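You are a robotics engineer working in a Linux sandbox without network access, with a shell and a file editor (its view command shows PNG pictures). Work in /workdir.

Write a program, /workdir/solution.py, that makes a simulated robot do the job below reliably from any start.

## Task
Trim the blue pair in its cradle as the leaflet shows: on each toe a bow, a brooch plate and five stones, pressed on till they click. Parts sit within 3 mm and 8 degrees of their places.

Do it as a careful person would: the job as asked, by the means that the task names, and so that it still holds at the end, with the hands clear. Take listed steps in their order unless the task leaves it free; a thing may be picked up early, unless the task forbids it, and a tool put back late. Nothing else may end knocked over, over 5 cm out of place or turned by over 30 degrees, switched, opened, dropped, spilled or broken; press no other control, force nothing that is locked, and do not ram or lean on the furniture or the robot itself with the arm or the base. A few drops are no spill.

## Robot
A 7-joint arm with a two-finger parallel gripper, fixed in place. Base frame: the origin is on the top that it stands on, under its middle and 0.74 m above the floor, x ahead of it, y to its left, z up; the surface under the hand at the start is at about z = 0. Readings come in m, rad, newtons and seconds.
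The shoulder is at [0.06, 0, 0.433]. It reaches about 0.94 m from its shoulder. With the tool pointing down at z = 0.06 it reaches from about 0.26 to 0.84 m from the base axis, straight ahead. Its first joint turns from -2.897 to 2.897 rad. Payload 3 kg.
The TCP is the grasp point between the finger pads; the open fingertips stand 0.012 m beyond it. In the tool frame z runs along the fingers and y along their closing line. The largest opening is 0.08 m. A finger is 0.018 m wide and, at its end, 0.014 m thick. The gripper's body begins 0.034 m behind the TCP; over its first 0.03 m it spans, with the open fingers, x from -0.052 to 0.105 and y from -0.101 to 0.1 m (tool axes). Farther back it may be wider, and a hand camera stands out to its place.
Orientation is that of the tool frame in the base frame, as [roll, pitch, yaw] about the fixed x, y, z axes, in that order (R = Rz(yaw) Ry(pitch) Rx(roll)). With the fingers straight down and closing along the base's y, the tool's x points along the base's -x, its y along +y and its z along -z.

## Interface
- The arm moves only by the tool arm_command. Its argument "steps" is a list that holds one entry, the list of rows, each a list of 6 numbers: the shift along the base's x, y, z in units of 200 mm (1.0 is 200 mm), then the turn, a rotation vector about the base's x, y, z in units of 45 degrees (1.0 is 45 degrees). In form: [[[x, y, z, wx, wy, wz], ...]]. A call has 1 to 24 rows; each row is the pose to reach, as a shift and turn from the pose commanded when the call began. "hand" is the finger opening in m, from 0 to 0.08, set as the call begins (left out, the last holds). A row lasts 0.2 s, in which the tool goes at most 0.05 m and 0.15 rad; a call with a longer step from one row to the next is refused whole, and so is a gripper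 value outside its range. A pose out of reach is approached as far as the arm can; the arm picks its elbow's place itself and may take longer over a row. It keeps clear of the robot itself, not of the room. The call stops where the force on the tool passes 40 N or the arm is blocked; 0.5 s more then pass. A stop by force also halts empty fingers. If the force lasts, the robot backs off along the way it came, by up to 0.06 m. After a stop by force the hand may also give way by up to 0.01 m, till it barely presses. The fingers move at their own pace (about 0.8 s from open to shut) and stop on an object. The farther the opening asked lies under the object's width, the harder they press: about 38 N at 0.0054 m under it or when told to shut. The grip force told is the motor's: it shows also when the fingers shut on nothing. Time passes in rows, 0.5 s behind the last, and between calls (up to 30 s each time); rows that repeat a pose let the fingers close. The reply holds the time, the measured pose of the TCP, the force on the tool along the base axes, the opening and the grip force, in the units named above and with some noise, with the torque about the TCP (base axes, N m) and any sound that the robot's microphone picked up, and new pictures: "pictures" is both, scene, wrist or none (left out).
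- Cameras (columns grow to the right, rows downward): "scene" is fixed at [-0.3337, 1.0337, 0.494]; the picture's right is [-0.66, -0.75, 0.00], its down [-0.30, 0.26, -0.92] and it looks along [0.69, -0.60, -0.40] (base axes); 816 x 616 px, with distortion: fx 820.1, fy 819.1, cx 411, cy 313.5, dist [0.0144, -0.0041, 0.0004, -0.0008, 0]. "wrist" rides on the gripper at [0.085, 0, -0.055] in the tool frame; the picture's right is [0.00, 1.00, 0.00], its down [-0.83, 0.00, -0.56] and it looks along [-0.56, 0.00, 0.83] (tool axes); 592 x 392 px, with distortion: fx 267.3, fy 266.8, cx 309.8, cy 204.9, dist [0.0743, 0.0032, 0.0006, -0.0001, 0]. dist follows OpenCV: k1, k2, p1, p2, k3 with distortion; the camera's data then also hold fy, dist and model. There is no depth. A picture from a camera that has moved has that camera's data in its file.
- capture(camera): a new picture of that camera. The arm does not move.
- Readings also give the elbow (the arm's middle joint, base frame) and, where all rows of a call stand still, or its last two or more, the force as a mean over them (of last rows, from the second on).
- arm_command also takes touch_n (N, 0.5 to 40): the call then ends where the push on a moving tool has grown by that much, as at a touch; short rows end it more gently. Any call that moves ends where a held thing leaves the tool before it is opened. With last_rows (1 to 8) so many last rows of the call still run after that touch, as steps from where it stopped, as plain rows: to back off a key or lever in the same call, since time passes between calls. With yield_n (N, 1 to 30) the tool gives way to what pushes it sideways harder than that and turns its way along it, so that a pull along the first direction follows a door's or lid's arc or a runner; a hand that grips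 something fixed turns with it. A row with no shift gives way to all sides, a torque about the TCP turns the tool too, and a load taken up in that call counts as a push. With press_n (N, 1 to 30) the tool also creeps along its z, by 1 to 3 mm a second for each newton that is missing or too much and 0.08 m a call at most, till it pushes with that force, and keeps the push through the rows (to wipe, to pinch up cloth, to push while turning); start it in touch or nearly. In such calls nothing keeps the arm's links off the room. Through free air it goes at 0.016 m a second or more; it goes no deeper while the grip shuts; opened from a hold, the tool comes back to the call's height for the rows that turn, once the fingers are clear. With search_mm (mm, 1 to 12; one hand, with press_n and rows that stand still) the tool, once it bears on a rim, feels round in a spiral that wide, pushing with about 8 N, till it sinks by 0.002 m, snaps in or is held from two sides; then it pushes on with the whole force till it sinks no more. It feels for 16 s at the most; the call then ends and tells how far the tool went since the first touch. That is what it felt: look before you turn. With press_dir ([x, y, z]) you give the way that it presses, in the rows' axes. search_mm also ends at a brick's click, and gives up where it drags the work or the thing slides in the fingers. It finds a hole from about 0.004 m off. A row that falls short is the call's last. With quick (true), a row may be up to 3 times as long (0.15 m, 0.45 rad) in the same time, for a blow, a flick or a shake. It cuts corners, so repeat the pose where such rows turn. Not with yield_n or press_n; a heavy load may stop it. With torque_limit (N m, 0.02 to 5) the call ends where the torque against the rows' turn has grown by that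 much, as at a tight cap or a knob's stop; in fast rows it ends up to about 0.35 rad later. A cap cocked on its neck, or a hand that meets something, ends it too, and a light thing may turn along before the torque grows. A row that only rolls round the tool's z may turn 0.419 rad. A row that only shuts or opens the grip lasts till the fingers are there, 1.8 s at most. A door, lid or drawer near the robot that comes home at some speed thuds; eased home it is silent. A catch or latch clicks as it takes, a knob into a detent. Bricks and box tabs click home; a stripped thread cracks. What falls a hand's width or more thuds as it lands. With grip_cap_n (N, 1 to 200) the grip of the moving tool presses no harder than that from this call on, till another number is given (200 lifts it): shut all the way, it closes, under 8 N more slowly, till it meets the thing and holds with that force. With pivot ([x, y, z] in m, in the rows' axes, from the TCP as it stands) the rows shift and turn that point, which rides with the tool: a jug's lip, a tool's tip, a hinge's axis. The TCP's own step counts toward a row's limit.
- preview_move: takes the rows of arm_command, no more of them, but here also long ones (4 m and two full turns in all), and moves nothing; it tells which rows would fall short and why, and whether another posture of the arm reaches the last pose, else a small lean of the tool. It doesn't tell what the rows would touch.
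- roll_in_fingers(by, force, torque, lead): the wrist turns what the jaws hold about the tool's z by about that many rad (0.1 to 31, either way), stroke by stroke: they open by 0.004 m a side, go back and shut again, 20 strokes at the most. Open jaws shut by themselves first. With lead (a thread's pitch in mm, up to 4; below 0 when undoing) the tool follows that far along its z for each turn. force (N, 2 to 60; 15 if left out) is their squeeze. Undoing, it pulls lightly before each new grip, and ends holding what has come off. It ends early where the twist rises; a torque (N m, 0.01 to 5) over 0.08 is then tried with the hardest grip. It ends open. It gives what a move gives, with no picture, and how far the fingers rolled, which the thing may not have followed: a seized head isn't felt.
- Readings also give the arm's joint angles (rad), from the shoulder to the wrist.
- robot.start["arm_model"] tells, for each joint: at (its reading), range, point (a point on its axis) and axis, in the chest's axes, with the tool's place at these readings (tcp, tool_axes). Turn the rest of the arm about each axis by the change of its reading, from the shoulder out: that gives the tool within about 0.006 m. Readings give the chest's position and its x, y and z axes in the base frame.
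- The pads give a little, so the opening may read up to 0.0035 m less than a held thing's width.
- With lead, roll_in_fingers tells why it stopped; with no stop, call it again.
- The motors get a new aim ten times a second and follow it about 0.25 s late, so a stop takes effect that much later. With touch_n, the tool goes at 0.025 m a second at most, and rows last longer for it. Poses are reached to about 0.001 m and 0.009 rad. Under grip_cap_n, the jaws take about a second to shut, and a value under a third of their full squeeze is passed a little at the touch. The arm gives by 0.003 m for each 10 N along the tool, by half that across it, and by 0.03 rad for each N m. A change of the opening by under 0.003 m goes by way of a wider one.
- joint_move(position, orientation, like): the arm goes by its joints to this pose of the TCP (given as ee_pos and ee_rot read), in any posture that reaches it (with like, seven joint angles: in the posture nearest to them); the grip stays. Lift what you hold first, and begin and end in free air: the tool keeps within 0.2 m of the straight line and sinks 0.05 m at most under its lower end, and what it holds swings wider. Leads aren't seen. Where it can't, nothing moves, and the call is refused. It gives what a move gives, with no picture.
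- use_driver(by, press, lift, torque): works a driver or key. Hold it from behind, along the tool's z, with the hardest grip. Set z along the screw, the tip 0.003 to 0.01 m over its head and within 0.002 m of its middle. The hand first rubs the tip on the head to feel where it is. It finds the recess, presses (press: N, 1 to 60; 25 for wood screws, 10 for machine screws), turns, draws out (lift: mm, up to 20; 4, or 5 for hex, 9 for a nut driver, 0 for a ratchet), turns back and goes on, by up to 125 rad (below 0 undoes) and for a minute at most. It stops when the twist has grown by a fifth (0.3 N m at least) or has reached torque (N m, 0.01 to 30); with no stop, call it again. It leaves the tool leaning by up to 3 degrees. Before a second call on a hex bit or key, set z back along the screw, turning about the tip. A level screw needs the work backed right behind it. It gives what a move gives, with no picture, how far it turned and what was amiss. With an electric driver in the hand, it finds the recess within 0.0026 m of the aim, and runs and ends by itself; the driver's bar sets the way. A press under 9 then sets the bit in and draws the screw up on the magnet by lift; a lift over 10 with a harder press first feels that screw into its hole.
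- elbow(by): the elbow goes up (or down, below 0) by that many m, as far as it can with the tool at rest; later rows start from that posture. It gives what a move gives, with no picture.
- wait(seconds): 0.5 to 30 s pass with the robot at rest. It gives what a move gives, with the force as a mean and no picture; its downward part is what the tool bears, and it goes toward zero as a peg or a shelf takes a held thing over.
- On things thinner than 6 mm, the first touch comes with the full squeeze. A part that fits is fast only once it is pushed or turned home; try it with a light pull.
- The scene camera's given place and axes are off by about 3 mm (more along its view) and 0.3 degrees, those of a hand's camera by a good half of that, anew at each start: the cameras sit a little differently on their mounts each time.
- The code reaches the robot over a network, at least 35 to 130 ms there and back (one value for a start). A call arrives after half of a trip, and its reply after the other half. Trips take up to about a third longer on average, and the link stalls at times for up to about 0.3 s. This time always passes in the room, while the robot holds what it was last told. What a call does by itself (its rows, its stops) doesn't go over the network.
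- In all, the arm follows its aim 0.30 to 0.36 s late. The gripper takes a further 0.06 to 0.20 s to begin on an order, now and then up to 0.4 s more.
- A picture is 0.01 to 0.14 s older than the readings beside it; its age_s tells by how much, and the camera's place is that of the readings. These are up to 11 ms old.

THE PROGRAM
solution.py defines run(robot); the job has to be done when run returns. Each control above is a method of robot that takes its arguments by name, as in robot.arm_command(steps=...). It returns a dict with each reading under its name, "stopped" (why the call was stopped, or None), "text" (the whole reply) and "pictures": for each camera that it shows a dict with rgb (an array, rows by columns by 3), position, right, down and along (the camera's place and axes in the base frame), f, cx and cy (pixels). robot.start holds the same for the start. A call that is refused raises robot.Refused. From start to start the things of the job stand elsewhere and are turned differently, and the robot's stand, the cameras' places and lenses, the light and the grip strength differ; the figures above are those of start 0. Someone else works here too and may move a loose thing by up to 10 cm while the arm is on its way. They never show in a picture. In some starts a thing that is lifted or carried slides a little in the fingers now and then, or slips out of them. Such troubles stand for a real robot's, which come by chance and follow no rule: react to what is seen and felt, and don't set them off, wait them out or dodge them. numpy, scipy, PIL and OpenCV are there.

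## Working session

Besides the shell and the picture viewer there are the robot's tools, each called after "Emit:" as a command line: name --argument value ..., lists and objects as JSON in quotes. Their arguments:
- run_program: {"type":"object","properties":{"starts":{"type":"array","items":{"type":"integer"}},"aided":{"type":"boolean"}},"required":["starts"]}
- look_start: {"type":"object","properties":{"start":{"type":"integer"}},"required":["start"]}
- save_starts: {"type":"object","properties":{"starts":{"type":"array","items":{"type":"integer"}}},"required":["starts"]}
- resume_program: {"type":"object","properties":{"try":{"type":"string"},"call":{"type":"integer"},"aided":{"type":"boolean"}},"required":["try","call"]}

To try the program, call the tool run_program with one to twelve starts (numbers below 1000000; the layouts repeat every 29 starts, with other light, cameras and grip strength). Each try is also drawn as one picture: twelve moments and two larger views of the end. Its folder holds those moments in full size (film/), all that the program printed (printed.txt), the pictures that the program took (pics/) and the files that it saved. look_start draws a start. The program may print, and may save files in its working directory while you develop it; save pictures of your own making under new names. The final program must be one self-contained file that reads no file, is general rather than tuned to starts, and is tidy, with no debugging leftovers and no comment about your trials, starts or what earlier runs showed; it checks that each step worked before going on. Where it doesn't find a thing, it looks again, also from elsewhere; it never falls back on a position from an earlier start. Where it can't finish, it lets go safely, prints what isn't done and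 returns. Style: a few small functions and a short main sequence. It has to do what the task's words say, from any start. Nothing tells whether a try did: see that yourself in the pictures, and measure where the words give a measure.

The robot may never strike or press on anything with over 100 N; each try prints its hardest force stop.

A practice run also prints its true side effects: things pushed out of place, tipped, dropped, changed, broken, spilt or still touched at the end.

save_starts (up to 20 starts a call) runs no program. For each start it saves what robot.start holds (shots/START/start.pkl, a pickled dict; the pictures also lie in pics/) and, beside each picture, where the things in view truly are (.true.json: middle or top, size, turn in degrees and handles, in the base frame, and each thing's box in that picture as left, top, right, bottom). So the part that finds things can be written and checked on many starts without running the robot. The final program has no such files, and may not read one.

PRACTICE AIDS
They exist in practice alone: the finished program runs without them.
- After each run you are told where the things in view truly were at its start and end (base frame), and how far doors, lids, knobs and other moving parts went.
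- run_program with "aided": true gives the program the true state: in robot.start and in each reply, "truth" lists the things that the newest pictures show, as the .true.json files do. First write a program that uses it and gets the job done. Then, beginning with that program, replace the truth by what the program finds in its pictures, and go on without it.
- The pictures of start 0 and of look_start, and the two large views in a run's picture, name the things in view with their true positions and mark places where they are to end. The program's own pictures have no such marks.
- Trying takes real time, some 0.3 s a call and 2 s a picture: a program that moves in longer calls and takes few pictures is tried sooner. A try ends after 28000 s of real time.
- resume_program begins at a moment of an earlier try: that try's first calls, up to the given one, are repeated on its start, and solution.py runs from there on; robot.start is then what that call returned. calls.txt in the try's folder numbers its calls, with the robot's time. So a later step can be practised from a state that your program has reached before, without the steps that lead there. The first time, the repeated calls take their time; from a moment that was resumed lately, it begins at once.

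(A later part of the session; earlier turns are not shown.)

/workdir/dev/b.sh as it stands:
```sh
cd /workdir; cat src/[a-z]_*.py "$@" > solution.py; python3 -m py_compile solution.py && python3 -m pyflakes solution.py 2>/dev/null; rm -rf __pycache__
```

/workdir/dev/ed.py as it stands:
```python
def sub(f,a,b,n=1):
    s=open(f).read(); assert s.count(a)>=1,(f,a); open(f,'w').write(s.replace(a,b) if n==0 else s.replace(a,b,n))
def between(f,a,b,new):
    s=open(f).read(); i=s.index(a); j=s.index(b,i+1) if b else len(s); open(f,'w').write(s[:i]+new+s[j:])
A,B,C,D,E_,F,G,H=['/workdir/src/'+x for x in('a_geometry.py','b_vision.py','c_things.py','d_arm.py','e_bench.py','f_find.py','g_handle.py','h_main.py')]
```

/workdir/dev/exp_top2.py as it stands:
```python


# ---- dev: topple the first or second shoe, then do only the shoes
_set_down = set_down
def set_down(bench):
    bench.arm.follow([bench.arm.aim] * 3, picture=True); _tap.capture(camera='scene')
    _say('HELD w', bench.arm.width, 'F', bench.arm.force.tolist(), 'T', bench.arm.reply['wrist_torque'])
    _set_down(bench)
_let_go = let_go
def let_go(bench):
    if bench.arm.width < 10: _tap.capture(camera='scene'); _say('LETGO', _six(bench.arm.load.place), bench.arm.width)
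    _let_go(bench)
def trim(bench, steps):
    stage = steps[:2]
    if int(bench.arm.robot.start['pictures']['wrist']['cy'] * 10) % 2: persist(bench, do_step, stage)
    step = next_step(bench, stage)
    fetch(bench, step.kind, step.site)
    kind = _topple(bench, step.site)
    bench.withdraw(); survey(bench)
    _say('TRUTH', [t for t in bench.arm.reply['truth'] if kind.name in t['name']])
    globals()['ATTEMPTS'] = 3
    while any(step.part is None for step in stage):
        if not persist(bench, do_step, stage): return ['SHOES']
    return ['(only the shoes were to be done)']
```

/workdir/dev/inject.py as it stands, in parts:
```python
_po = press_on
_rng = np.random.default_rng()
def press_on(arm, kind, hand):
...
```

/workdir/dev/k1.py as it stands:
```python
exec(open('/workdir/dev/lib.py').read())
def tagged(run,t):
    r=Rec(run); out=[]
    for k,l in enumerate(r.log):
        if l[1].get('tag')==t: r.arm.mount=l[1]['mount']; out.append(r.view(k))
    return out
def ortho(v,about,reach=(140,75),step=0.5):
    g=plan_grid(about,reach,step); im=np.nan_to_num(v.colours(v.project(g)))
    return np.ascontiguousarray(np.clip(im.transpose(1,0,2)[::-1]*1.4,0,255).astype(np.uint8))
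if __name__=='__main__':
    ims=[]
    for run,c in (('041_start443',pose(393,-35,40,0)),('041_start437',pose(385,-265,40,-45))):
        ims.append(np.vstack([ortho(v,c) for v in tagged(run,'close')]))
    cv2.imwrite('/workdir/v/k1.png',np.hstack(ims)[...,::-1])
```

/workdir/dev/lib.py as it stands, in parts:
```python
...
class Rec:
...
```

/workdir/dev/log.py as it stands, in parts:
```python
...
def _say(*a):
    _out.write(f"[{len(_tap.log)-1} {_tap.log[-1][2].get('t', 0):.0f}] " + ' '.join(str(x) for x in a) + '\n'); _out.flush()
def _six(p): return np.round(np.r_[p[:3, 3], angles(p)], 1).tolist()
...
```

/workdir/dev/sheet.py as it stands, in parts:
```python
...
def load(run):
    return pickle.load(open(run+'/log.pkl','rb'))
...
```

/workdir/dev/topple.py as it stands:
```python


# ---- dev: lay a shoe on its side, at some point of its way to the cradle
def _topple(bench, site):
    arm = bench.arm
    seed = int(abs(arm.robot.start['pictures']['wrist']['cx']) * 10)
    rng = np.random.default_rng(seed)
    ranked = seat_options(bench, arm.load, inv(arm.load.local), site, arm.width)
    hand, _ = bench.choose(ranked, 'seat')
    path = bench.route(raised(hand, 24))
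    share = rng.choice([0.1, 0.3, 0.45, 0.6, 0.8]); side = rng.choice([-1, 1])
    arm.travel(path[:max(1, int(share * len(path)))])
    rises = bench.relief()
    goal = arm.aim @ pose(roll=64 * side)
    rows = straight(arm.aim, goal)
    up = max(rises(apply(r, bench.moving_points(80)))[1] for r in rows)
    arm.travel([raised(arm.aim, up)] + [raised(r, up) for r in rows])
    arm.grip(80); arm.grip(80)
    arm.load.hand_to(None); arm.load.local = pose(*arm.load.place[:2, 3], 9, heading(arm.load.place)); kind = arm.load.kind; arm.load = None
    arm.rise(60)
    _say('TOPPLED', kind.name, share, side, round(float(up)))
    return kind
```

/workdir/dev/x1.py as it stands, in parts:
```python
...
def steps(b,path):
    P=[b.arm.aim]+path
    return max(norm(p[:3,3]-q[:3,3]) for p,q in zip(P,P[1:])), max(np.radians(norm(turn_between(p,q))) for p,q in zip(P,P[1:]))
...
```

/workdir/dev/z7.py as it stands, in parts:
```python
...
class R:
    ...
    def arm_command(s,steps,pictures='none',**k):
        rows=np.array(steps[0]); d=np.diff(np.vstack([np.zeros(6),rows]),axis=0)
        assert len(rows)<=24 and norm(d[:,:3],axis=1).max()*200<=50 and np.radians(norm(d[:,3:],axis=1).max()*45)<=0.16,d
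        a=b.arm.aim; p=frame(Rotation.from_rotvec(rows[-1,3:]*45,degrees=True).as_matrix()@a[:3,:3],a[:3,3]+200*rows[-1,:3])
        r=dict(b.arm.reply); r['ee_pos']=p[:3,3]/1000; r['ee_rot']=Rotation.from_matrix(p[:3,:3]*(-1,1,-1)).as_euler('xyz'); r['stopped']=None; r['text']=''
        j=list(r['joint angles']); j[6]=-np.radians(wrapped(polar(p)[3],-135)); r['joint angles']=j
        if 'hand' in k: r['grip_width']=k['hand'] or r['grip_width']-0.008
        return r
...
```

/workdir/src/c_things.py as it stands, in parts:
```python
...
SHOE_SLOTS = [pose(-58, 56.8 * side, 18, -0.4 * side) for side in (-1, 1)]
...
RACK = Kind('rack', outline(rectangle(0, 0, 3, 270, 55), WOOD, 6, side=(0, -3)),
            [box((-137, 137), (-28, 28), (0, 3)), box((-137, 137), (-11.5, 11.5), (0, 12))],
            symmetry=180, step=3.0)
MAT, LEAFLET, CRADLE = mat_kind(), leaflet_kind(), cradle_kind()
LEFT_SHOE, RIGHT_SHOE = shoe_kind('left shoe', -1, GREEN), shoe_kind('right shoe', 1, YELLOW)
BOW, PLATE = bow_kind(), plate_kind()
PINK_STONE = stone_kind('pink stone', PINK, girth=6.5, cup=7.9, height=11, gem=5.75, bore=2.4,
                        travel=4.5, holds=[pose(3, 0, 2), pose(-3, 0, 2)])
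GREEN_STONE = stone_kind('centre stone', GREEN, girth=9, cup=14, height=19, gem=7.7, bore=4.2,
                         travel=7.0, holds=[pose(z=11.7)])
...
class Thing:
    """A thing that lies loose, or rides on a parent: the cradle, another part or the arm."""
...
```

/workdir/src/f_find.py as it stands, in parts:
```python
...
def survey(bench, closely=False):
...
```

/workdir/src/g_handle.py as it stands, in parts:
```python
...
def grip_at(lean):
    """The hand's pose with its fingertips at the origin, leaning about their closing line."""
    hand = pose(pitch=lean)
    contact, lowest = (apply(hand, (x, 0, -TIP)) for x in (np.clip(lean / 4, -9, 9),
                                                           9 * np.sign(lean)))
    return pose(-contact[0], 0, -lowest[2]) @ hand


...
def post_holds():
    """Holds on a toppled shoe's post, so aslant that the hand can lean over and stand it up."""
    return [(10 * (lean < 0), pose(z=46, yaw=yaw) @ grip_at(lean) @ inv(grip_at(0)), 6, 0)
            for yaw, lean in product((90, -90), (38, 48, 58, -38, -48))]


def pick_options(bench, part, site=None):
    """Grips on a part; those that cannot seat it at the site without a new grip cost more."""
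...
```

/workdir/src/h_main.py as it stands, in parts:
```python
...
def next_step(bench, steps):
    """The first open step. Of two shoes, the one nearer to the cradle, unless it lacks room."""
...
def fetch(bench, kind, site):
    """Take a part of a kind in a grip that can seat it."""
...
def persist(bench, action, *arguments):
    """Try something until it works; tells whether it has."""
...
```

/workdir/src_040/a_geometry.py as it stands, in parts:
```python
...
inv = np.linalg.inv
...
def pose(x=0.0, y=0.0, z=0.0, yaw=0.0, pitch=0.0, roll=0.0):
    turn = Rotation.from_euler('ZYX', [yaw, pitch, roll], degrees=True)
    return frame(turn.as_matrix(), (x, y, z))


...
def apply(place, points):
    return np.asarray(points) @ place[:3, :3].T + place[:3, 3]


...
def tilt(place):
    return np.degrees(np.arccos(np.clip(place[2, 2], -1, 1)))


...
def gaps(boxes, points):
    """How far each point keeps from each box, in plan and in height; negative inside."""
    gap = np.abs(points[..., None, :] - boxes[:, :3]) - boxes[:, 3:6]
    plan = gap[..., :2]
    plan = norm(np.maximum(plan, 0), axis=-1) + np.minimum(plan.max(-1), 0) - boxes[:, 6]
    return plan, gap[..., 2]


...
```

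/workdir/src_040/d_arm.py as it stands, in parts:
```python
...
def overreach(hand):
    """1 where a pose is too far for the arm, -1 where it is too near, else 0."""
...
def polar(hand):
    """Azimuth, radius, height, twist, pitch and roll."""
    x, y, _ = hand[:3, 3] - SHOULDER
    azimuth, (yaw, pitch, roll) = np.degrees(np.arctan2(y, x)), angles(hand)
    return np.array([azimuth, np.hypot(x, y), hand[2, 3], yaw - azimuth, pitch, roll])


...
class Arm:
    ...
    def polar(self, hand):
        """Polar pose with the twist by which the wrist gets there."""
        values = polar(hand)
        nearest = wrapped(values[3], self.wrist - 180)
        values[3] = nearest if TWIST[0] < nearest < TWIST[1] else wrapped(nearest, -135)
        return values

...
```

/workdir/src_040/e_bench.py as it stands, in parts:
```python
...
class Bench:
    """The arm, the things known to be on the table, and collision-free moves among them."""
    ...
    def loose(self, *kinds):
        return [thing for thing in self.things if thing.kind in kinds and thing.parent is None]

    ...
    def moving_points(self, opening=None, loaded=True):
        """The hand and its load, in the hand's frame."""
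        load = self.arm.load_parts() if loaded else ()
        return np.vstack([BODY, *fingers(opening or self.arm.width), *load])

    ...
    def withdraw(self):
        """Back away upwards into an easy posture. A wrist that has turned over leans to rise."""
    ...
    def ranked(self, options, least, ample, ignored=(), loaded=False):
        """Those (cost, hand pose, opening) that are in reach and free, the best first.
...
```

```bash
cd /workdir && for d in runs/042_*; do echo == $d; sed -n '/TOPPLED/,$p' $d/out.txt | grep "TOPPLED\|TRUTH\|locate\|pick\|HELD\|LETGO\|SETBACK\|do_step" | sed "s/'size.*'yaw'//; s/, 'foot.*//" | cut -c1-150 | head -14; done
```

```text
== runs/042_start410
[63 127] TOPPLED left shoe 0.3 -1 15
[71 141] TRUTH [{'name': 'blue left shoe', 'centre': [-0.084, -0.48, 0.055], : 24.0, 'tilt': 74
[77 170] locate ('left shoe', [-109.8, -405.3, 52.3, -29.1, 13.1, 73.3]) (2s)
[86 185] pick ([0.0, 5.7, 60.7, 90.0, 58.1, -0.0], 'w', 5.7, 'polar', [-113.0, 496.0, 100.0, 170.0, -15.0, 14.0], 'grip', 41.0) 
[88 0] HELD w 5.7 F [0.6, 0.4, -1.8] T [0.01, 0.12, 0.0]
[94 0] LETGO [-72.3, -461.6, 16.7, -179.9, -0.2, 13.0] 5.7
[100 206] locate ('left shoe', [-72.7, -462.2, 9.0, 179.0, 0.0, 0.0]) 
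[106 217] pick ([87.1, -3.3, 31.5, 0.8, 0.0, 0.0], 'w', 49.6, 'polar', [-116.0, 509.0, 65.0, -65.0, 0.0, -0.0], 'grip', 40.8) 
[119 240] do_step DONE 2 right shoe (4s)
== runs/042_start428
[86 162] TOPPLED left shoe 0.3 -1 36
[94 177] TRUTH [{'name': 'blue left shoe', 'centre': [0.426, -0.084, 0.055], : 75.0, 'tilt': 74
[100 204] locate ('left shoe', [352.1, -57.4, 52.6, 21.7, 13.0, 73.2]) (2s)
[109 219] pick ([-0.0, 5.1, 60.6, 90.0, 58.2, 0.0], 'w', 5.7, 'polar', [-19.0, 334.0, 99.0, 127.0, -14.0, 14.0], 'grip', 38.4) 
[111 0] HELD w 5.7 F [-0.1, -0.8, -2.0] T [-0.12, 0.09, 0.0]
[116 0] LETGO [412.0, -82.7, 17.4, -60.1, -0.1, 13.2] 5.5
[122 238] locate ('left shoe', [411.6, -82.6, 9.0, -62.5, 0.0, 0.0]) 
[129 251] pick ([86.1, -3.3, 32.2, 0.8, -0.1, 0.0], 'w', 49.4, 'polar', [-22.0, 420.0, 66.0, -39.0, 0.0, -0.0], 'grip', 37.3) 
[139 266] do_step DONE 2 right shoe (4s)
== runs/042_start434
[75 153] TOPPLED left shoe 0.3 -1 24
[83 168] TRUTH [{'name': 'blue left shoe', 'centre': [0.39, -0.301, 0.054], : 29.0, 'tilt': 73
[89 195] locate ('left shoe', [350.4, -232.4, 54.3, -18.9, 17.4, 71.8]) (2s)
[96 207] pick ([0.0, 4.9, 60.3, 90.0, 58.2, 0.0], 'w', 5.7, 'polar', [-46.0, 400.0, 102.0, 113.0, -13.0, 18.0], 'grip', 27.6) 
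[98 0] HELD w 5.7 F [-0.1, -0.4, -2.1] T [0.02, 0.14, 0.02]
[104 0] LETGO [308.5, -274.3, 16.5, 134.8, -0.3, 13.4] 5.7
[113 235] locate ('left shoe', [309.2, -273.8, 9.0, 133.7, 0.0, 0.0]) 
[122 249] pick ([85.1, -3.3, 32.2, 0.8, 0.4, 0.0], 'w', 49.9, 'polar', [-47.0, 285.0, 66.0, 182.0, 0.0, -0.0], 'grip', 27.5) 
[133 269] do_step DONE 2 right shoe (5s)
== runs/042_start437
[66 133] TOPPLED left shoe 0.3 -1 34
[74 144] TRUTH [{'name': 'blue left shoe', 'centre': [0.44, -0.355, 0.053], : 74.0, 'tilt': 74
[81 175] locate ('left shoe', [364.3, -336.5, 56.1, 27.9, 18.0, 73.1]) (2s)
[88 188] pick ([-0.0, 5.9, 61.0, 90.0, 57.9, -0.0], 'w', 5.8, 'polar', [-49.0, 509.0, 102.0, 162.0, -14.0, 19.0], 'grip', 37.8) 
[90 0] HELD w 5.8 F [0.0, 0.2, -2.0] T [-0.08, 0.11, 0.01]
[96 0] LETGO [348.4, -305.8, 18.1, -134.8, 0.3, 12.9] 5.4
[102 210] locate ('left shoe', [347.4, -304.2, 9.0, -136.7, 0.0, 0.0]) 
[108 221] pick ([84.9, -3.3, 32.7, 0.8, -0.1, 0.0], 'w', 49.7, 'polar', [-58.0, 424.0, 67.0, -78.0, 0.0, -0.0], 'grip', 37.5) 
[119 245] do_step DONE 2 right shoe (5s)
== runs/042_start441
== runs/042_start443
```

```bash
cd /workdir && python3 - <<'E'
exec(open('dev/ed.py').read())
sub('dev/topple.py','default_rng(seed)','default_rng()')
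sub('dev/topple.py','rng.choice([0.1, 0.3, 0.45, 0.6, 0.8]); side = rng.choice([-1, 1])','rng.choice([0.35, 0.5, 0.6, 0.75]); side = rng.choice([-1, 1, 1])')
between('dev/exp_top2.py','def trim(',"    globals()['ATTEMPTS']",'''def _plant(bench, stage, attempt):
    if bench.arm.load: set_down(bench)
    if attempt: survey(bench)
    step = next_step(bench, stage)
    fetch(bench, step.kind, step.site)
    kind = _topple(bench, step.site)
    bench.withdraw(); survey(bench)
    _say('TRUTH', [t for t in bench.arm.reply['truth'] if kind.name in t['name']])
def trim(bench, steps):
    stage = steps[:2]
    if np.random.default_rng().random() < 0.35: persist(bench, do_step, stage)
    persist(bench, _plant, stage)
''')
E
sh dev/b.sh dev/log.py dev/topple.py dev/exp_top2.py
```

```text
(no output)
```

Emit:
run_program --starts '[426,427,429,438,440,442,436]' --aided true

```text
start 426: the program ran to its end; ended at 303 s after 151 calls; force stops 0; side effects: none; picture: runs/043_start426/film.png
truly, at the start (base frame, m): shoe cradle middle [0.491, -0.039, 0.027], turned -135.0 degrees; blue left shoe middle [0.288, -0.291, 0.063], turned 41.0 degrees; blue right shoe middle [0.331, -0.19, 0.063], turned 45.0 degrees; white bow middle [0.643, 0.318, 0.024], turned -135.0 degrees; gold brooch plate middle [0.745, 0.217, 0.025], turned -135.0 degrees; white bow middle [0.692, 0.27, 0.024], turned -135.0 degrees; gold brooch plate middle [0.797, 0.165, 0.025], turned -135.0 degrees; pink stone middle [0.646, 0.048, 0.015], turned -83.0 degrees; pink stone middle [0.524, 0.237, 0.015], turned -123.0 degrees; pink stone middle [0.563, 0.252, 0.015], turned 50.0 degrees; pink stone middle [0.578, 0.088, 0.015], turned -137.0 degrees; green centre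 stone middle [0.475, 0.185, 0.018], turned 114.0 degrees; pink stone middle [0.38, 0.138, 0.015], turned 77.0 degrees; pink stone middle [0.689, -0.017, 0.015], turned -72.0 degrees; pink stone middle [0.456, 0.365, 0.006], turned -1.0 degrees; pink stone middle [0.393, 0.091, 0.015], turned 63.0 degrees
truly, at the end (base frame, m): shoe cradle middle [0.491, -0.039, 0.027], turned -135.0 degrees; blue left shoe middle [0.45, -0.077, 0.081], turned 45.0 degrees; blue right shoe middle [0.53, 0.002, 0.081], turned 45.0 degrees; white bow middle [0.643, 0.318, 0.024], turned -135.0 degrees; gold brooch plate middle [0.745, 0.217, 0.025], turned -135.0 degrees; white bow middle [0.692, 0.27, 0.024], turned -135.0 degrees; gold brooch plate middle [0.797, 0.165, 0.025], turned -135.0 degrees; pink stone middle [0.646, 0.048, 0.015], turned -83.0 degrees; pink stone middle [0.524, 0.237, 0.015], turned -123.0 degrees; pink stone middle [0.563, 0.252, 0.015], turned 50.0 degrees; pink stone middle [0.578, 0.088, 0.015], turned -137.0 degrees; green centre stone middle [0.475, 0.185, 0.018], turned 114.0 degrees; pink stone middle [0.38, 0.138, 0.015], turned 77.0 degrees; pink stone middle [0.689, -0.017, 0.015], turned -72.0 degrees; pink stone middle [0.456, 0.365, 0.006], turned -1.0 degrees; pink stone middle [0.393, 0.091, 0.015], turned 63.0 degrees
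Not done: (only the shoes were to be done)
cpu 59 calls 152

start 427: the program ran to its end; ended at 301 s after 139 calls; force stops 0; side effects: none; picture: runs/043_start427/film.png
truly, at the start (base frame, m): shoe cradle middle [0.375, 0.32, 0.027], turned -90.0 degrees; blue left shoe middle [0.368, -0.015, 0.063], turned 90.0 degrees; blue right shoe middle [0.368, 0.1, 0.063], turned 90.0 degrees; white bow middle [0.23, 0.68, 0.024], turned -90.0 degrees; gold brooch plate middle [0.373, 0.68, 0.025], turned -90.0 degrees; white bow middle [0.298, 0.68, 0.024], turned -90.0 degrees; gold brooch plate middle [0.447, 0.68, 0.025], turned -90.0 degrees; pink stone middle [0.316, 0.601, 0.015], turned -8.0 degrees; pink stone middle [0.271, 0.618, 0.015], turned 127.0 degrees; pink stone middle [0.418, 0.624, 0.015], turned -65.0 degrees; pink stone middle [0.147, 0.466, 0.006], turned 38.0 degrees; green centre stone middle [0.352, 0.548, 0.018], turned 9.0 degrees; pink stone middle [0.207, 0.454, 0.015], turned -5.0 degrees; pink stone middle [0.505, 0.557, 0.015], turned -84.0 degrees; pink stone middle [0.458, 0.569, 0.015], turned -176.0 degrees; pink stone middle [0.516, 0.456, 0.015], turned 68.0 degrees
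truly, at the end (base frame, m): shoe cradle middle [0.375, 0.32, 0.027], turned -90.0 degrees; blue left shoe middle [0.374, 0.265, 0.081], turned 90.0 degrees; blue right shoe middle [0.372, 0.376, 0.081], turned 90.0 degrees; white bow middle [0.23, 0.68, 0.024], turned -90.0 degrees; gold brooch plate middle [0.373, 0.68, 0.025], turned -90.0 degrees; white bow middle [0.298, 0.68, 0.024], turned -90.0 degrees; gold brooch plate middle [0.447, 0.68, 0.025], turned -90.0 degrees; pink stone middle [0.316, 0.601, 0.015], turned -8.0 degrees; pink stone middle [0.271, 0.618, 0.015], turned 127.0 degrees; pink stone middle [0.418, 0.624, 0.015], turned -65.0 degrees; pink stone middle [0.147, 0.466, 0.006], turned 38.0 degrees; green centre stone middle [0.352, 0.548, 0.018], turned 9.0 degrees; pink stone middle [0.207, 0.454, 0.015], turned -5.0 degrees; pink stone middle [0.505, 0.557, 0.015], turned -84.0 degrees; pink stone middle [0.458, 0.569, 0.015], turned -176.0 degrees; pink stone middle [0.261, 0.463, 0.015], turned 159.0 degrees
Not done: (only the shoes were to be done)
cpu 64 calls 140

start 429: the program ran to its end; ended at 454 s after 201 calls; force stops 0; side effects: none; picture: runs/043_start429/film.png
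truly, at the start (base frame, m): shoe cradle middle [0.459, -0.056, 0.027], turned 38.0 degrees; blue left shoe middle [0.223, -0.293, 0.063], turned 41.0 degrees; blue right shoe middle [0.331, -0.19, 0.063], turned 45.0 degrees; white bow middle [0.644, 0.318, 0.024], turned -135.0 degrees; gold brooch plate middle [0.745, 0.217, 0.025], turned -135.0 degrees; white bow middle [0.692, 0.27, 0.024], turned -135.0 degrees; gold brooch plate middle [0.797, 0.165, 0.025], turned -135.0 degrees; pink stone middle [0.704, 0.141, 0.015], turned -161.0 degrees; pink stone middle [0.806, 0.093, 0.015], turned -38.0 degrees; pink stone middle [0.709, 0.091, 0.015], turned 153.0 degrees; pink stone middle [0.693, -0.016, 0.015], turned 115.0 degrees; green centre stone middle [0.638, -0.01, 0.018], turned 124.0 degrees; pink stone middle [0.631, 0.076, 0.015], turned -88.0 degrees; pink stone middle [0.711, 0.008, 0.015], turned 174.0 degrees; pink stone middle [0.563, 0.262, 0.015], turned 124.0 degrees; pink stone middle [0.477, 0.245, 0.015], turned 52.0 degrees
truly, at the end (base frame, m): shoe cradle middle [0.459, -0.056, 0.027], turned 38.0 degrees; blue left shoe middle [0.504, -0.021, 0.081], turned -142.0 degrees; blue right shoe middle [0.482, -0.31, 0.048], turned 62.0 degrees; white bow middle [0.644, 0.318, 0.024], turned -135.0 degrees; gold brooch plate middle [0.745, 0.217, 0.025], turned -135.0 degrees; white bow middle [0.692, 0.27, 0.024], turned -135.0 degrees; gold brooch plate middle [0.797, 0.165, 0.025], turned -135.0 degrees; pink stone middle [0.704, 0.141, 0.015], turned -161.0 degrees; pink stone middle [0.806, 0.093, 0.015], turned -38.0 degrees; pink stone middle [0.709, 0.091, 0.015], turned 153.0 degrees; pink stone middle [0.693, -0.016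, 0.015], turned 115.0 degrees; green centre stone middle [0.638, -0.01, 0.018], turned 124.0 degrees; pink stone middle [0.631, 0.076, 0.015], turned -88.0 degrees; pink stone middle [0.711, 0.008, 0.015], turned 174.0 degrees; pink stone middle [0.563, 0.262, 0.015], turned 124.0 degrees; pink stone middle [0.477, 0.245, 0.015], turned 52.0 degrees
Not done: SHOES
cpu 140 calls 201

start 438: the program ran to its end; ended at 357 s after 180 calls; force stops 0; side effects: none; picture: runs/043_start438/film.png
truly, at the start (base frame, m): shoe cradle middle [0.395, -0.001, 0.027], turned -171.0 degrees; blue left shoe middle [0.424, -0.347, 0.063], turned -79.0 degrees; blue right shoe middle [0.368, -0.2, 0.063], turned 90.0 degrees; white bow middle [0.23, 0.38, 0.024], turned -90.0 degrees; gold brooch plate middle [0.373, 0.38, 0.025], turned -90.0 degrees; white bow middle [0.298, 0.38, 0.024], turned -90.0 degrees; gold brooch plate middle [0.447, 0.38, 0.025], turned -90.0 degrees; pink stone middle [0.318, 0.477, 0.015], turned 79.0 degrees; pink stone middle [0.311, 0.25, 0.015], turned -147.0 degrees; pink stone middle [0.407, 0.246, 0.015], turned -77.0 degrees; pink stone middle [0.405, 0.197, 0.015], turned 73.0 degrees; green centre stone middle [0.173, 0.322, 0.018], turned 80.0 degrees; pink stone middle [0.518, 0.291, 0.015], turned 48.0 degrees; pink stone middle [0.229, 0.323, 0.015], turned -17.0 degrees; pink stone middle [0.225, 0.217, 0.015], turned -16.0 degrees; pink stone middle [0.451, 0.445, 0.015], turned 162.0 degrees
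truly, at the end (base frame, m): shoe cradle middle [0.395, -0.001, 0.027], turned -171.0 degrees; blue left shoe middle [0.34, -0.008, 0.081], turned 9.0 degrees; blue right shoe middle [0.449, 0.007, 0.081], turned 9.0 degrees; white bow middle [0.23, 0.38, 0.024], turned -90.0 degrees; gold brooch plate middle [0.373, 0.38, 0.025], turned -90.0 degrees; white bow middle [0.298, 0.38, 0.024], turned -90.0 degrees; gold brooch plate middle [0.447, 0.38, 0.025], turned -90.0 degrees; pink stone middle [0.318, 0.477, 0.015], turned 79.0 degrees; pink stone middle [0.311, 0.25, 0.015], turned -147.0 degrees; pink stone middle [0.407, 0.246, 0.015], turned -77.0 degrees; pink stone middle [0.405, 0.197, 0.015], turned 73.0 degrees; green centre stone middle [0.173, 0.322, 0.018], turned 80.0 degrees; pink stone middle [0.518, 0.291, 0.015], turned 48.0 degrees; pink stone middle [0.229, 0.323, 0.015], turned -17.0 degrees; pink stone middle [0.225, 0.217, 0.015], turned -16.0 degrees; pink stone middle [0.451, 0.445, 0.015], turned 162.0 degrees
Not done: (only the shoes were to be done)
cpu 70 calls 181

start 440: the program ran to its end; ended at 384 s after 192 calls; force stops 0; side effects: none; picture: runs/043_start440/film.png
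truly, at the start (base frame, m): shoe cradle middle [0.375, 0.27, 0.027], turned -90.0 degrees; blue left shoe middle [0.369, -0.065, 0.063], turned 90.0 degrees; blue right shoe middle [0.368, 0.05, 0.063], turned 90.0 degrees; white bow middle [0.23, 0.63, 0.024], turned -90.0 degrees; gold brooch plate middle [0.373, 0.63, 0.025], turned -90.0 degrees; white bow middle [0.298, 0.63, 0.024], turned -90.0 degrees; gold brooch plate middle [0.447, 0.63, 0.025], turned -90.0 degrees; pink stone middle [0.452, 0.448, 0.015], turned 97.0 degrees; pink stone middle [0.253, 0.447, 0.015], turned -151.0 degrees; pink stone middle [0.405, 0.439, 0.015], turned 178.0 degrees; pink stone middle [0.356, 0.716, 0.015], turned -53.0 degrees; green centre stone middle [0.175, 0.444, 0.018], turned -161.0 degrees; pink stone middle [0.5, 0.408, 0.015], turned 24.0 degrees; pink stone middle [0.444, 0.543, 0.015], turned -42.0 degrees; pink stone middle [0.304, 0.693, 0.015], turned -83.0 degrees; pink stone middle [0.172, 0.589, 0.015], turned 55.0 degrees
truly, at the end (base frame, m): shoe cradle middle [0.375, 0.271, 0.027], turned -90.0 degrees; blue left shoe middle [0.374, 0.214, 0.081], turned 91.0 degrees; blue right shoe middle [0.371, 0.326, 0.081], turned 89.0 degrees; white bow middle [0.23, 0.63, 0.024], turned -90.0 degrees; gold brooch plate middle [0.373, 0.63, 0.025], turned -90.0 degrees; white bow middle [0.298, 0.63, 0.024], turned -90.0 degrees; gold brooch plate middle [0.447, 0.63, 0.025], turned -90.0 degrees; pink stone middle [0.452, 0.448, 0.015], turned 97.0 degrees; pink stone middle [0.278, 0.522, 0.015], turned -155.0 degrees; pink stone middle [0.405, 0.439, 0.015], turned 178.0 degrees; pink stone middle [0.356, 0.716, 0.015], turned -53.0 degrees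; green centre stone middle [0.175, 0.444, 0.018], turned -161.0 degrees; pink stone middle [0.205, 0.498, 0.015], turned 23.0 degrees; pink stone middle [0.444, 0.543, 0.015], turned -42.0 degrees; pink stone middle [0.304, 0.693, 0.015], turned -83.0 degrees; pink stone middle [0.172, 0.589, 0.015], turned 55.0 degrees
Not done: (only the shoes were to be done)
cpu 80 calls 193

start 442: the program ran to its end; ended at 226 s after 118 calls; force stops 0; side effects: none; picture: runs/043_start442/film.png
truly, at the start (base frame, m): shoe cradle middle [0.375, 0.22, 0.027], turned -90.0 degrees; blue left shoe middle [0.368, -0.115, 0.063], turned 90.0 degrees; blue right shoe middle [0.368, 0.0, 0.063], turned 90.0 degrees; white bow middle [0.23, 0.58, 0.024], turned -90.0 degrees; gold brooch plate middle [0.373, 0.58, 0.025], turned -90.0 degrees; white bow middle [0.298, 0.58, 0.024], turned -90.0 degrees; gold brooch plate middle [0.447, 0.58, 0.025], turned -90.0 degrees; pink stone middle [0.244, 0.436, 0.015], turned 21.0 degrees; pink stone middle [0.186, 0.432, 0.015], turned -121.0 degrees; pink stone middle [0.468, 0.474, 0.015], turned 28.0 degrees; pink stone middle [0.43, 0.396, 0.015], turned 67.0 degrees; green centre stone middle [0.473, 0.408, 0.018], turned -95.0 degrees; pink stone middle [0.494, 0.366, 0.015], turned -116.0 degrees; pink stone middle [0.186, 0.27, 0.015], turned -10.0 degrees; pink stone middle [0.298, 0.366, 0.015], turned -128.0 degrees; pink stone middle [0.22, 0.658, 0.015], turned 112.0 degrees
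truly, at the end (base frame, m): shoe cradle middle [0.375, 0.22, 0.027], turned -90.0 degrees; blue left shoe middle [0.373, 0.164, 0.081], turned 90.0 degrees; blue right shoe middle [0.374, 0.276, 0.081], turned 90.0 degrees; white bow middle [0.23, 0.58, 0.024], turned -90.0 degrees; gold brooch plate middle [0.373, 0.58, 0.025], turned -90.0 degrees; white bow middle [0.298, 0.58, 0.024], turned -90.0 degrees; gold brooch plate middle [0.447, 0.58, 0.025], turned -90.0 degrees; pink stone middle [0.244, 0.436, 0.015], turned 21.0 degrees; pink stone middle [0.186, 0.432, 0.015], turned -121.0 degrees; pink stone middle [0.468, 0.474, 0.015], turned 28.0 degrees; pink stone middle [0.43, 0.396, 0.015], turned 67.0 degrees; green centre stone middle [0.473, 0.408, 0.018], turned -95.0 degrees; pink stone middle [0.318, 0.438, 0.015], turned -86.0 degrees; pink stone middle [0.186, 0.27, 0.015], turned -10.0 degrees; pink stone middle [0.298, 0.366, 0.015], turned -128.0 degrees; pink stone middle [0.22, 0.658, 0.015], turned 112.0 degrees
Not done: (only the shoes were to be done)
cpu 49 calls 119

start 436: the program ran to its end; ended at 341 s after 157 calls; force stops 0; side effects: none; picture: runs/043_start436/film.png
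truly, at the start (base frame, m): shoe cradle middle [0.341, 0.278, 0.027], turned 87.0 degrees; blue left shoe middle [0.362, -0.172, 0.063], turned -76.0 degrees; blue right shoe middle [0.524, 0.03, 0.06], turned -97.0 degrees; white bow middle [0.23, 0.58, 0.024], turned -90.0 degrees; gold brooch plate middle [0.373, 0.58, 0.025], turned -90.0 degrees; white bow middle [0.298, 0.58, 0.024], turned -90.0 degrees; gold brooch plate middle [0.447, 0.58, 0.025], turned -90.0 degrees; pink stone middle [0.472, 0.446, 0.015], turned -56.0 degrees; pink stone middle [0.438, 0.675, 0.015], turned 102.0 degrees; pink stone middle [0.267, 0.425, 0.015], turned -57.0 degrees; pink stone middle [0.193, 0.421, 0.015], turned -161.0 degrees; green centre stone middle [0.135, 0.415, 0.009], turned -86.0 degrees; pink stone middle [0.288, 0.661, 0.015], turned 36.0 degrees; pink stone middle [0.176, 0.31, 0.015], turned -101.0 degrees; pink stone middle [0.508, 0.429, 0.015], turned -76.0 degrees; pink stone middle [0.345, 0.654, 0.015], turned 118.0 degrees
truly, at the end (base frame, m): shoe cradle middle [0.341, 0.278, 0.027], turned 87.0 degrees; blue left shoe middle [0.346, 0.334, 0.081], turned -93.0 degrees; blue right shoe middle [0.323, 0.1, 0.045], turned -2.0 degrees; white bow middle [0.23, 0.58, 0.024], turned -90.0 degrees; gold brooch plate middle [0.373, 0.58, 0.025], turned -90.0 degrees; white bow middle [0.298, 0.58, 0.024], turned -90.0 degrees; gold brooch plate middle [0.447, 0.58, 0.025], turned -90.0 degrees; pink stone middle [0.472, 0.446, 0.015], turned -56.0 degrees; pink stone middle [0.438, 0.675, 0.015], turned 102.0 degrees; pink stone middle [0.267, 0.425, 0.015], turned -57.0 degrees; pink stone middle [0.193, 0.421, 0.015], turned -161.0 degrees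; green centre stone middle [0.135, 0.415, 0.009], turned -86.0 degrees; pink stone middle [0.288, 0.661, 0.015], turned 36.0 degrees; pink stone middle [0.204, 0.476, 0.015], turned -56.0 degrees; pink stone middle [0.508, 0.429, 0.015], turned -76.0 degrees; pink stone middle [0.345, 0.654, 0.015], turned 118.0 degrees
Not done: SHOES
cpu 118 calls 158
```

```bash
cd /workdir && cat > dev/top.sh <<'E'
for d in /workdir/runs/$1_*; do echo == ${d##*/}; sed -n '/TOPPLED/,$p' $d/out.txt | grep "TOPPLED\|TRUTH\|locate\|pick\|LETGO\|SETBACK\|do_step" | sed "s/'size.*'yaw'//; s/, 'foot.*//" | cut -c1-135 | head -${2:-12}; done
E
sh dev/top.sh 043
```

```text
== 043_start426
[37 93] TOPPLED right shoe 0.5 1 0
[46 110] TRUTH [{'name': 'blue right shoe', 'centre': [0.507, -0.093, 0.077], : 37.0, 'tilt': 7
[52 129] locate ('right shoe', [469.2, -43.5, 30.3, -52.6, 6.7, 0.0]) 
[59 140] pick ([86.9, 3.3, 32.5, -0.8, 0.1, -0.0], 'w', 49.9, 'polar', [-14.0, 480.0, 77.0, -40.0, 7.0, 0.0], 'grip', 27.6) 
[84 187] SETBACK in seat the right shoe did not go into the cradle
[107 229] locate ('right shoe', [316.5, -149.9, 9.0, -43.4, 0.0, 0.0]) 
[116 245] pick ([85.7, 3.3, 32.3, -0.8, 0.1, 0.0], 'w', 49.8, 'polar', [-33.0, 381.0, 66.0, -11.0, 0.0, 0.0], 'grip', 26.8) 
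[126 261] do_step DONE 1 right shoe (13s)
[133 270] locate ('left shoe', [251.5, -248.0, 9.0, -49.3, 0.0, 0.0]) 
[139 281] pick ([84.9, -3.3, 32.5, 0.8, 0.0, -0.0], 'w', 50.3, 'polar', [-52.0, 399.0, 67.0, 4.0, 0.0, 0.0], 'grip', 26.6) 
[149 298] do_step DONE 2 right shoe 
== 043_start427
[57 141] TOPPLED right shoe 0.75 -1 8
[65 155] TRUTH [{'name': 'blue right shoe', 'centre': [0.426, 0.202, 0.063], : 36.0, 'tilt': 90
[71 182] locate ('right shoe', [348.6, 219.2, 70.1, 31.5, 5.1, 91.9]) 
[77 194] pick ([-0.0, 5.4, 60.5, 90.0, 58.1, 0.0], 'w', 6.0, 'polar', [28.0, 361.0, 98.0, 90.0, -34.0, 6.0], 'grip', 20.8) 
[85 0] LETGO [384.2, 141.6, 17.4, -150.0, 0.1, 13.1] 5.8999999999999995
[94 224] locate ('right shoe', [370.7, 166.2, 9.0, -150.8, 0.0, 0.0]) 
[100 234] pick ([86.1, 3.3, 32.4, -0.8, 0.1, 0.0], 'w', 49.8, 'polar', [27.0, 267.0, 66.0, 181.0, 0.0, -0.0], 'grip', 21.1) 
[111 256] do_step DONE 1 right shoe (4s)
[119 265] locate ('left shoe', [312.1, -14.9, 9.0, 0.0, 0.0, 0.0]) 
[127 278] pick ([86.4, -3.3, 32.6, 0.8, -0.2, 0.0], 'w', 49.7, 'polar', [-3.0, 339.0, 66.0, 4.0, -0.0, 0.0], 'grip', 20.7) 
[137 294] do_step DONE 2 right shoe 
== 043_start429
[109 234] TOPPLED right shoe 0.35 -1 25
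[117 248] TRUTH [{'name': 'blue right shoe', 'centre': [0.482, -0.31, 0.048], : 62.0, 'tilt': 83
[124 273] locate ('left shoe', [185.8, -249.9, 9.0, -49.7, 0.0, 0.0]) 
[130 284] pick ([85.6, -3.3, 32.1, 0.8, -0.1, -0.0], 'w', 49.4, 'polar', [-60.0, 363.0, 67.0, 12.0, -0.0, -0.0], 'grip', 42.0) 
[141 305] do_step DONE 1 left shoe 
[147 313] locate ('right shoe', [406.0, -293.7, 55.8, 31.9, 13.3, 83.8]) 
[147 313] SETBACK in pick the hand finds no room to grip the right shoe
[164 359] locate ('right shoe', [405.8, -293.9, 55.8, 32.0, 13.3, 83.7]) 
[164 359] SETBACK in pick the hand finds no room to grip the right shoe
[194 441] locate ('right shoe', [405.6, -293.5, 55.6, 31.8, 13.2, 83.9]) 
[194 441] SETBACK in pick the hand finds no room to grip the right shoe
== 043_start436
[60 136] TOPPLED right shoe 0.75 1 16
[68 148] TRUTH [{'name': 'blue right shoe', 'centre': [0.323, 0.1, 0.045], : -2.0, 'tilt': 91
[76 174] locate ('left shoe', [416.2, -158.4, 9.0, -166.5, 0.0, 0.0]) 
[82 185] pick ([85.6, -3.3, 32.8, 0.8, -0.0, 0.0], 'w', 49.7, 'polar', [-33.0, 324.0, 67.0, -133.0, 0.0, -0.0], 'grip', 21.0) 
[94 210] do_step DONE 1 left shoe 
[102 219] locate ('right shoe', [393.5, 128.9, 54.2, 158.6, 5.3, -91.2]) 
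[102 219] SETBACK in pick the hand finds no room to grip the right shoe
[120 256] locate ('right shoe', [393.5, 128.9, 54.3, 158.5, 5.2, -91.2]) 
[120 256] SETBACK in pick the hand finds no room to grip the right shoe
[151 330] locate ('right shoe', [393.5, 128.9, 54.4, 158.5, 5.3, -91.3]) (2s)
[151 330] SETBACK in pick the hand finds no room to grip the right shoe
== 043_start438
[121 248] TOPPLED left shoe 0.6 1 0
[129 260] TRUTH [{'name': 'blue left shoe', 'centre': [0.388, -0.114, 0.072], : 12.0, 'tilt': 69
[138 282] locate ('left shoe', [370.0, -38.7, 73.9, -37.1, 21.4, 67.5]) 
[145 294] pick ([0.0, 6.0, 60.6, 90.0, 58.1, -0.0], 'w', 5.4, 'polar', [-17.0, 299.0, 125.0, 66.0, -9.0, 22.0], 'grip', 31.0) 
[152 0] LETGO [463.9, -250.2, 18.5, -90.2, 0.1, 13.1] 5.4
[158 314] locate ('left shoe', [461.6, -248.9, 9.0, -93.0, 0.0, 0.0]) 
[163 323] pick ([86.6, -3.3, 33.1, 0.8, 0.1, 0.0], 'w', 49.8, 'polar', [-40.0, 516.0, 67.0, -52.0, 0.0, -0.0], 'grip', 30.9) 
[178 351] do_step DONE 2 right shoe (4s)
== 043_start440
[53 124] TOPPLED right shoe 0.75 1 15
[62 140] TRUTH [{'name': 'blue right shoe', 'centre': [0.437, 0.342, 0.079], : 88.0, 'tilt': 64
[70 167] locate ('left shoe', [312.1, -65.1, 9.0, 0.1, 0.0, 0.0]) 
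[76 176] pick ([85.6, -3.3, 32.0, 0.8, -0.2, 0.0], 'w', 49.7, 'polar', [-11.0, 344.0, 66.0, 12.0, -0.0, -0.0], 'grip', 41.6) 
[101 221] SETBACK in seat the left shoe did not go into the cradle
[123 265] locate ('left shoe', [331.3, 80.5, 9.0, -0.7, 0.0, 0.0]) 
[129 275] pick ([87.0, -3.3, 32.1, 0.8, -0.1, 0.0], 'w', 49.5, 'polar', [12.0, 366.0, 66.0, -12.0, 0.0, 0.0], 'grip', 42.0) 
[141 295] do_step DONE 1 left shoe (18s)
[148 306] locate ('right shoe', [364.2, 336.9, 67.4, -34.3, 12.1, -63.5]) 
[154 316] pick ([0.0, -6.3, 60.6, -90.0, 58.0, 0.0], 'w', 5.5, 'polar', [48.0, 505.0, 123.0, 189.0, -6.0, -12.0], 'grip', 41.6) 
[162 0] LETGO [414.1, 504.4, 18.2, -179.9, 0.1, -12.9] 5.5
[168 339] locate ('right shoe', [413.2, 504.0, 9.0, -176.9, 0.0, 0.0]) 
== 043_start442
[83 165] TOPPLED left shoe 0.35 1 21
[91 176] TRUTH [{'name': 'blue left shoe', 'centre': [0.399, 0.028, 0.063], : 83.0, 'tilt': 0
[98 193] locate ('left shoe', [342.7, 35.4, 9.0, -7.5, 0.0, 0.0]) 
[106 206] pick ([86.5, -3.3, 32.4, 0.8, 0.1, 0.0], 'w', 49.8, 'polar', [3.0, 368.0, 66.0, -10.0, 0.0, -0.0], 'grip', 20.8) 
[116 221] do_step DONE 2 right shoe 
```

```bash
cd /workdir; cat > dev/k6.py <<'E'
exec(open('/workdir/dev/k1.py').read().split("if __name__")[0])
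import re
K={'mat':MAT,'leafl':LEAFLET,'cradl':CRADLE,'rack':RACK,'bow':BOW,'brooc':PLATE,'pink':PINK_STONE,'centr':GREEN_STONE}
def world(run):
    b=Bench(Rec(run)); L=[l for l in open(f'/workdir/runs/{run}/out.txt') if 'take_stock mat' in l][-1]
    for n,x,y,z,a in re.findall(r'(\w+) +\[(-?\d+), (-?\d+), (-?\d+)\] (-?\d+)',L):
        if n in K: b.things.append(Thing(K[n],pose(int(x),int(y),int(z),int(a))))
    b.things.append(Thing(LEFT_SHOE,SHOE_SLOTS[0],b.loose(CRADLE)[0])); return b
if __name__=='__main__':
  for run,p in (('043_start429',pose(406.0,-293.7,55.8,31.9,13.3,83.8)),('043_start436',pose(393.5,128.9,54.2,158.6,5.3,-91.2))):
    b=world(run); s=Thing(RIGHT_SHOE,p); b.things.append(s); print(run)
    for yaw,lean in product((90,-90),(48,58,68,78,-48,-58,-68)):
        h=p@pose(z=46,yaw=yaw)@grip_at(lean)
        if tilt(h)>60: continue
        pts=apply(h,b.moving_points(13))
        print(' ',lean,b.arm.polar(h).round()[1:].tolist(),overreach(h),[(t.kind.name[:5],round(g)) for t in b.things if t is not s and (g:=np.maximum(*gaps(t.kind.solid,apply(inv(t.place),pts))).min())<1],'own',round(np.maximum(*gaps(s.kind.solid[:-1],apply(inv(p),pts))).min(),1))
E
python3 dev/k6.py; for s in 426 440; do sed -n '/TOPPLED/,/SETBACK/p' runs/043_start$s/out.txt | grep "check_host\|see_load\|check_load\|    \." | cut -c1-170 | sed 's/stopped in row.*\[\]//' | head -9;  sed -n '/SETBACK/,$p' runs/043_start$s/out.txt | grep "check_host\|seat (" | head -2 | cut -c1-150; done
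```

```text
043_start429
  48 [512.0, 65.0, 155.0, -35.0, 16.0] 0 [('leafl', -61)] own 1.5
  58 [511.0, 68.0, 158.0, -25.0, 15.0] 0 [('leafl', -32)] own 1.5
  68 [510.0, 70.0, 160.0, -15.0, 14.0] 0 [] own 1.5
  78 [508.0, 72.0, 162.0, -6.0, 13.0] 0 [] own 1.5
  -48 [512.0, 65.0, -25.0, 35.0, -16.0] 0 [('leafl', -61)] own 1.5
  -58 [511.0, 68.0, -22.0, 25.0, -15.0] 0 [('leafl', -32)] own 1.5
  -68 [510.0, 70.0, -20.0, 15.0, -14.0] 0 [] own 1.5
043_start436
  -48 [319.0, 56.0, -120.0, 43.0, 7.0] -1 [] own 1.5
  -58 [320.0, 59.0, -121.0, 33.0, 6.0] -1 [] own 1.5
  -68 [320.0, 61.0, -123.0, 23.0, 6.0] -1 [] own 1.5
  48 [319.0, 56.0, 60.0, -43.0, -7.0] -1 [] own 1.5
  58 [320.0, 59.0, 59.0, -33.0, -6.0] -1 [] own 1.5
  68 [320.0, 61.0, 57.0, -23.0, -6.0] -1 [] own 1.5
  78 [321.0, 63.0, 56.0, -13.0, -5.0] -1 [] own 1.5
[63 148]     .  z 64.2 F [-0.2, 0.2, -1.2] w 0.0497
[66 154]     .  z 64.5 F [1.2, -0.3, -0.7] w 0.0497
[69 159]     .  z 63.9 F [0.6, 0.7, -2.9] w 0.0497
[72 165]     .  z 63.7 F [0.7, 0.0, -1.7] w 0.0497
[75 170]     .  z 69.6 F [0.6, 0.8, -2.0] w 0.0497
[78 176]     .  z 67.5 F [-0.5, -0.5, -2.6] w 0.0497
[81 181]     .  z 67.8 F [-0.2, -0.2, -2.1] w 0.0494
[84 187]     .  z 64.2 F [-0.2, 1.3, -2.5] w 0.0498
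[121 254] seat ([490.3, 42.6, 27.0, -45.3, 0.0, 0.0], 'hand', [552.8, -15.6, 59.6, -46.1, 0.2, 0.0], 'twist', -52) 
[144 291] seat ([410.2, -37.9, 27.0, -44.5, 0.0, 0.0], 'hand', [468.0, -99.1, 59.7, -43.9, -0.3, -0.1], 'twist', -22) 
[80 184]     .  z 65.6 F [0.2, -0.6, -1.8] w 0.0497
[83 190]     .  z 64.0 F [0.1, -0.6, -2.0] w 0.0497
[86 195]     .  z 67.1 F [0.1, 0.4, -1.2] w 0.0496
[89 200]     .  z 64.2 F [-0.5, -0.1, -1.7] w 0.0496
[92 205]     .  z 66.1 F [0.1, -0.7, -2.5] w 0.0496
[95 210]     .  z 68.2 F [0.9, 0.0, -1.5] w 0.0495
[98 216]     .  z 66.0 F [0.7, 0.1, -1.7] w 0.0495
[101 221]     .  z 62.9 F [-0.7, -1.0, -1.8] w 0.0495
[136 288] seat ([317.0, 213.0, 27.1, 0.7, 0.0, 0.0], 'hand', [404.9, 211.2, 61.1, 1.8, -0.2, -0.1], 'twist', -27) 
[185 371] seat ([315.3, 327.4, 27.1, -0.3, 0.0, 0.0], 'hand', [400.5, 329.6, 61.8, -1.2, -0.4, -0.2], 'twist', -6) 
```

```bash
cd /workdir && python3 - <<'E'
exec(open('dev/ed.py').read())
between(G,'def post_holds():','def pick_options(','''def post_holds():
    """Holds on a toppled shoe's post, so aslant that the hand can lean over and stand it up."""
    holds = []
    for yaw, lean in product((90, -90), (38, 48, 58, 68, 78, 90, -38, -48)):
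        hand = pose(z=46, yaw=yaw) @ pose(-3 * np.sign(lean)) @ grip_at(lean)
        holds.append((abs(lean - np.clip(lean, -30, 58)), hand @ inv(grip_at(0)), 6, 0))
    return holds


''')
E
cat > dev/k7.py <<'E'
exec(open('/workdir/dev/k6.py').read().split("\nif __name__")[0])
for run,p in (('043_start429',pose(406.0,-293.7,55.8,31.9,13.3,83.8)),('043_start436',pose(393.5,128.9,54.2,158.6,5.3,-91.2))):
    b=world(run); s=Thing(RIGHT_SHOE,p); b.things.append(s)
    for c,h,o in islice(b.ranked(pick_options(b,s),0.3,5,[s]),0,4,2): print(run,round(c),round(tilt(inv(p)@h)),b.arm.polar(h).round()[1:],o,'own',round(np.maximum(*gaps(s.kind.solid[:-1],apply(inv(p)@h,b.moving_points(o)))).min(),1))
E
python3 dev/k7.py
cat > dev/resume.py <<'E'


# ---- dev: begin from a resumed moment; only the shoes
_run2 = run
def run(robot):
    robot.start = robot.arm_command(steps=[[[0] * 6]], hand=0.08, pictures='both')
    _run2(robot)
_let_go = let_go
def let_go(bench):
    if bench.arm.width < 10: _tap.capture(camera='scene'); _say('LETGO', _six(bench.arm.load.place), bench.arm.width)
    _let_go(bench)
def make_room(*a): pass
def trim(bench, steps):
    globals()['ATTEMPTS'] = 3
    while any(step.part is None for step in steps[:2]):
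        if not persist(bench, do_step, steps[:2]): return ['SHOES']
    return ['(only the shoes were to be done)']
E
sh dev/b.sh dev/log.py dev/resume.py; grep joint_move runs/043_start429/calls.txt runs/043_start436/calls.txt | cut -c15- | tr '\n' ';'
```

```text
043_start429 18 68 [510.  67. 160. -15.  14.] 21 own 1.5
043_start429 24 78 [509.  69. 162.  -6.  13.] 21 own 1.5
043_start436 34 90 [322.  62.  55.  -1.  -5.] 21 own -0.5
429/calls.txt:53 121.2 s joint_move;429/calls.txt:78 173.8 s joint_move;429/calls.txt:111 242.0 s joint_move;429/calls.txt:151 324.0 s joint_move;429/calls.txt:168 369.6 s joint_move;429/calls.txt:198 451.6 s joint_move;429/calls.txt:200 453.6 s joint_move;436/calls.txt:21 52.6 s joint_move;436/calls.txt:62 141.6 s joint_move;436/calls.txt:106 226.8 s joint_move;436/calls.txt:124 263.1 s joint_move;436/calls.txt:155 338.7 s joint_move;436/calls.txt:157 340.5 s joint_move;
```

Emit:
resume_program --try "040_start441" --call 45

```text
start 441: the program ran to its end; ended at 288 s after 92 calls; force stops 0; side effects: none; picture: runs/044_start441/film.png
truly, at the start (base frame, m): shoe cradle middle [0.421, -0.11, 0.027], turned -135.0 degrees; blue left shoe middle [0.179, -0.342, 0.063], turned 45.0 degrees; blue right shoe middle [0.26, -0.261, 0.063], turned 45.0 degrees; white bow middle [0.573, 0.247, 0.024], turned -135.0 degrees; gold brooch plate middle [0.674, 0.146, 0.025], turned -135.0 degrees; white bow middle [0.621, 0.199, 0.024], turned -135.0 degrees; gold brooch plate middle [0.726, 0.094, 0.025], turned -135.0 degrees; pink stone middle [0.476, 0.032, 0.015], turned 60.0 degrees; pink stone middle [0.332, 0.1, 0.015], turned 174.0 degrees; pink stone middle [0.455, 0.064, 0.015], turned -52.0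 degrees; pink stone middle [0.529, 0.182, 0.015], turned 130.0 degrees; green centre stone middle [0.457, 0.168, 0.018], turned -134.0 degrees; pink stone middle [0.808, 0.11, 0.015], turned -53.0 degrees; pink stone middle [0.588, -0.066, 0.015], turned 123.0 degrees; pink stone middle [0.378, 0.104, 0.015], turned 165.0 degrees; pink stone middle [0.427, 0.148, 0.015], turned 85.0 degrees
truly, at the end (base frame, m): shoe cradle middle [0.421, -0.11, 0.027], turned -135.0 degrees; blue left shoe middle [0.381, -0.148, 0.081], turned 45.0 degrees; blue right shoe middle [0.459, -0.069, 0.081], turned 45.0 degrees; white bow middle [0.573, 0.247, 0.024], turned -135.0 degrees; gold brooch plate middle [0.674, 0.146, 0.025], turned -135.0 degrees; white bow middle [0.621, 0.199, 0.024], turned -135.0 degrees; gold brooch plate middle [0.726, 0.094, 0.025], turned -135.0 degrees; pink stone middle [0.476, 0.032, 0.015], turned 60.0 degrees; pink stone middle [0.332, 0.1, 0.015], turned 174.0 degrees; pink stone middle [0.455, 0.064, 0.015], turned -52.0 degrees; pink stone middle [0.529, 0.182, 0.015], turned 130.0 degrees; green centre stone middle [0.457, 0.168, 0.018], turned -134.0 degrees; pink stone middle [0.808, 0.11, 0.015], turned -53.0 degrees; pink stone middle [0.588, -0.066, 0.015], turned 123.0 degrees; pink stone middle [0.378, 0.104, 0.015], turned 165.0 degrees; pink stone middle [0.427, 0.148, 0.015], turned 85.0 degrees
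Not done: (only the shoes were to be done)
cpu 39 calls 92
```

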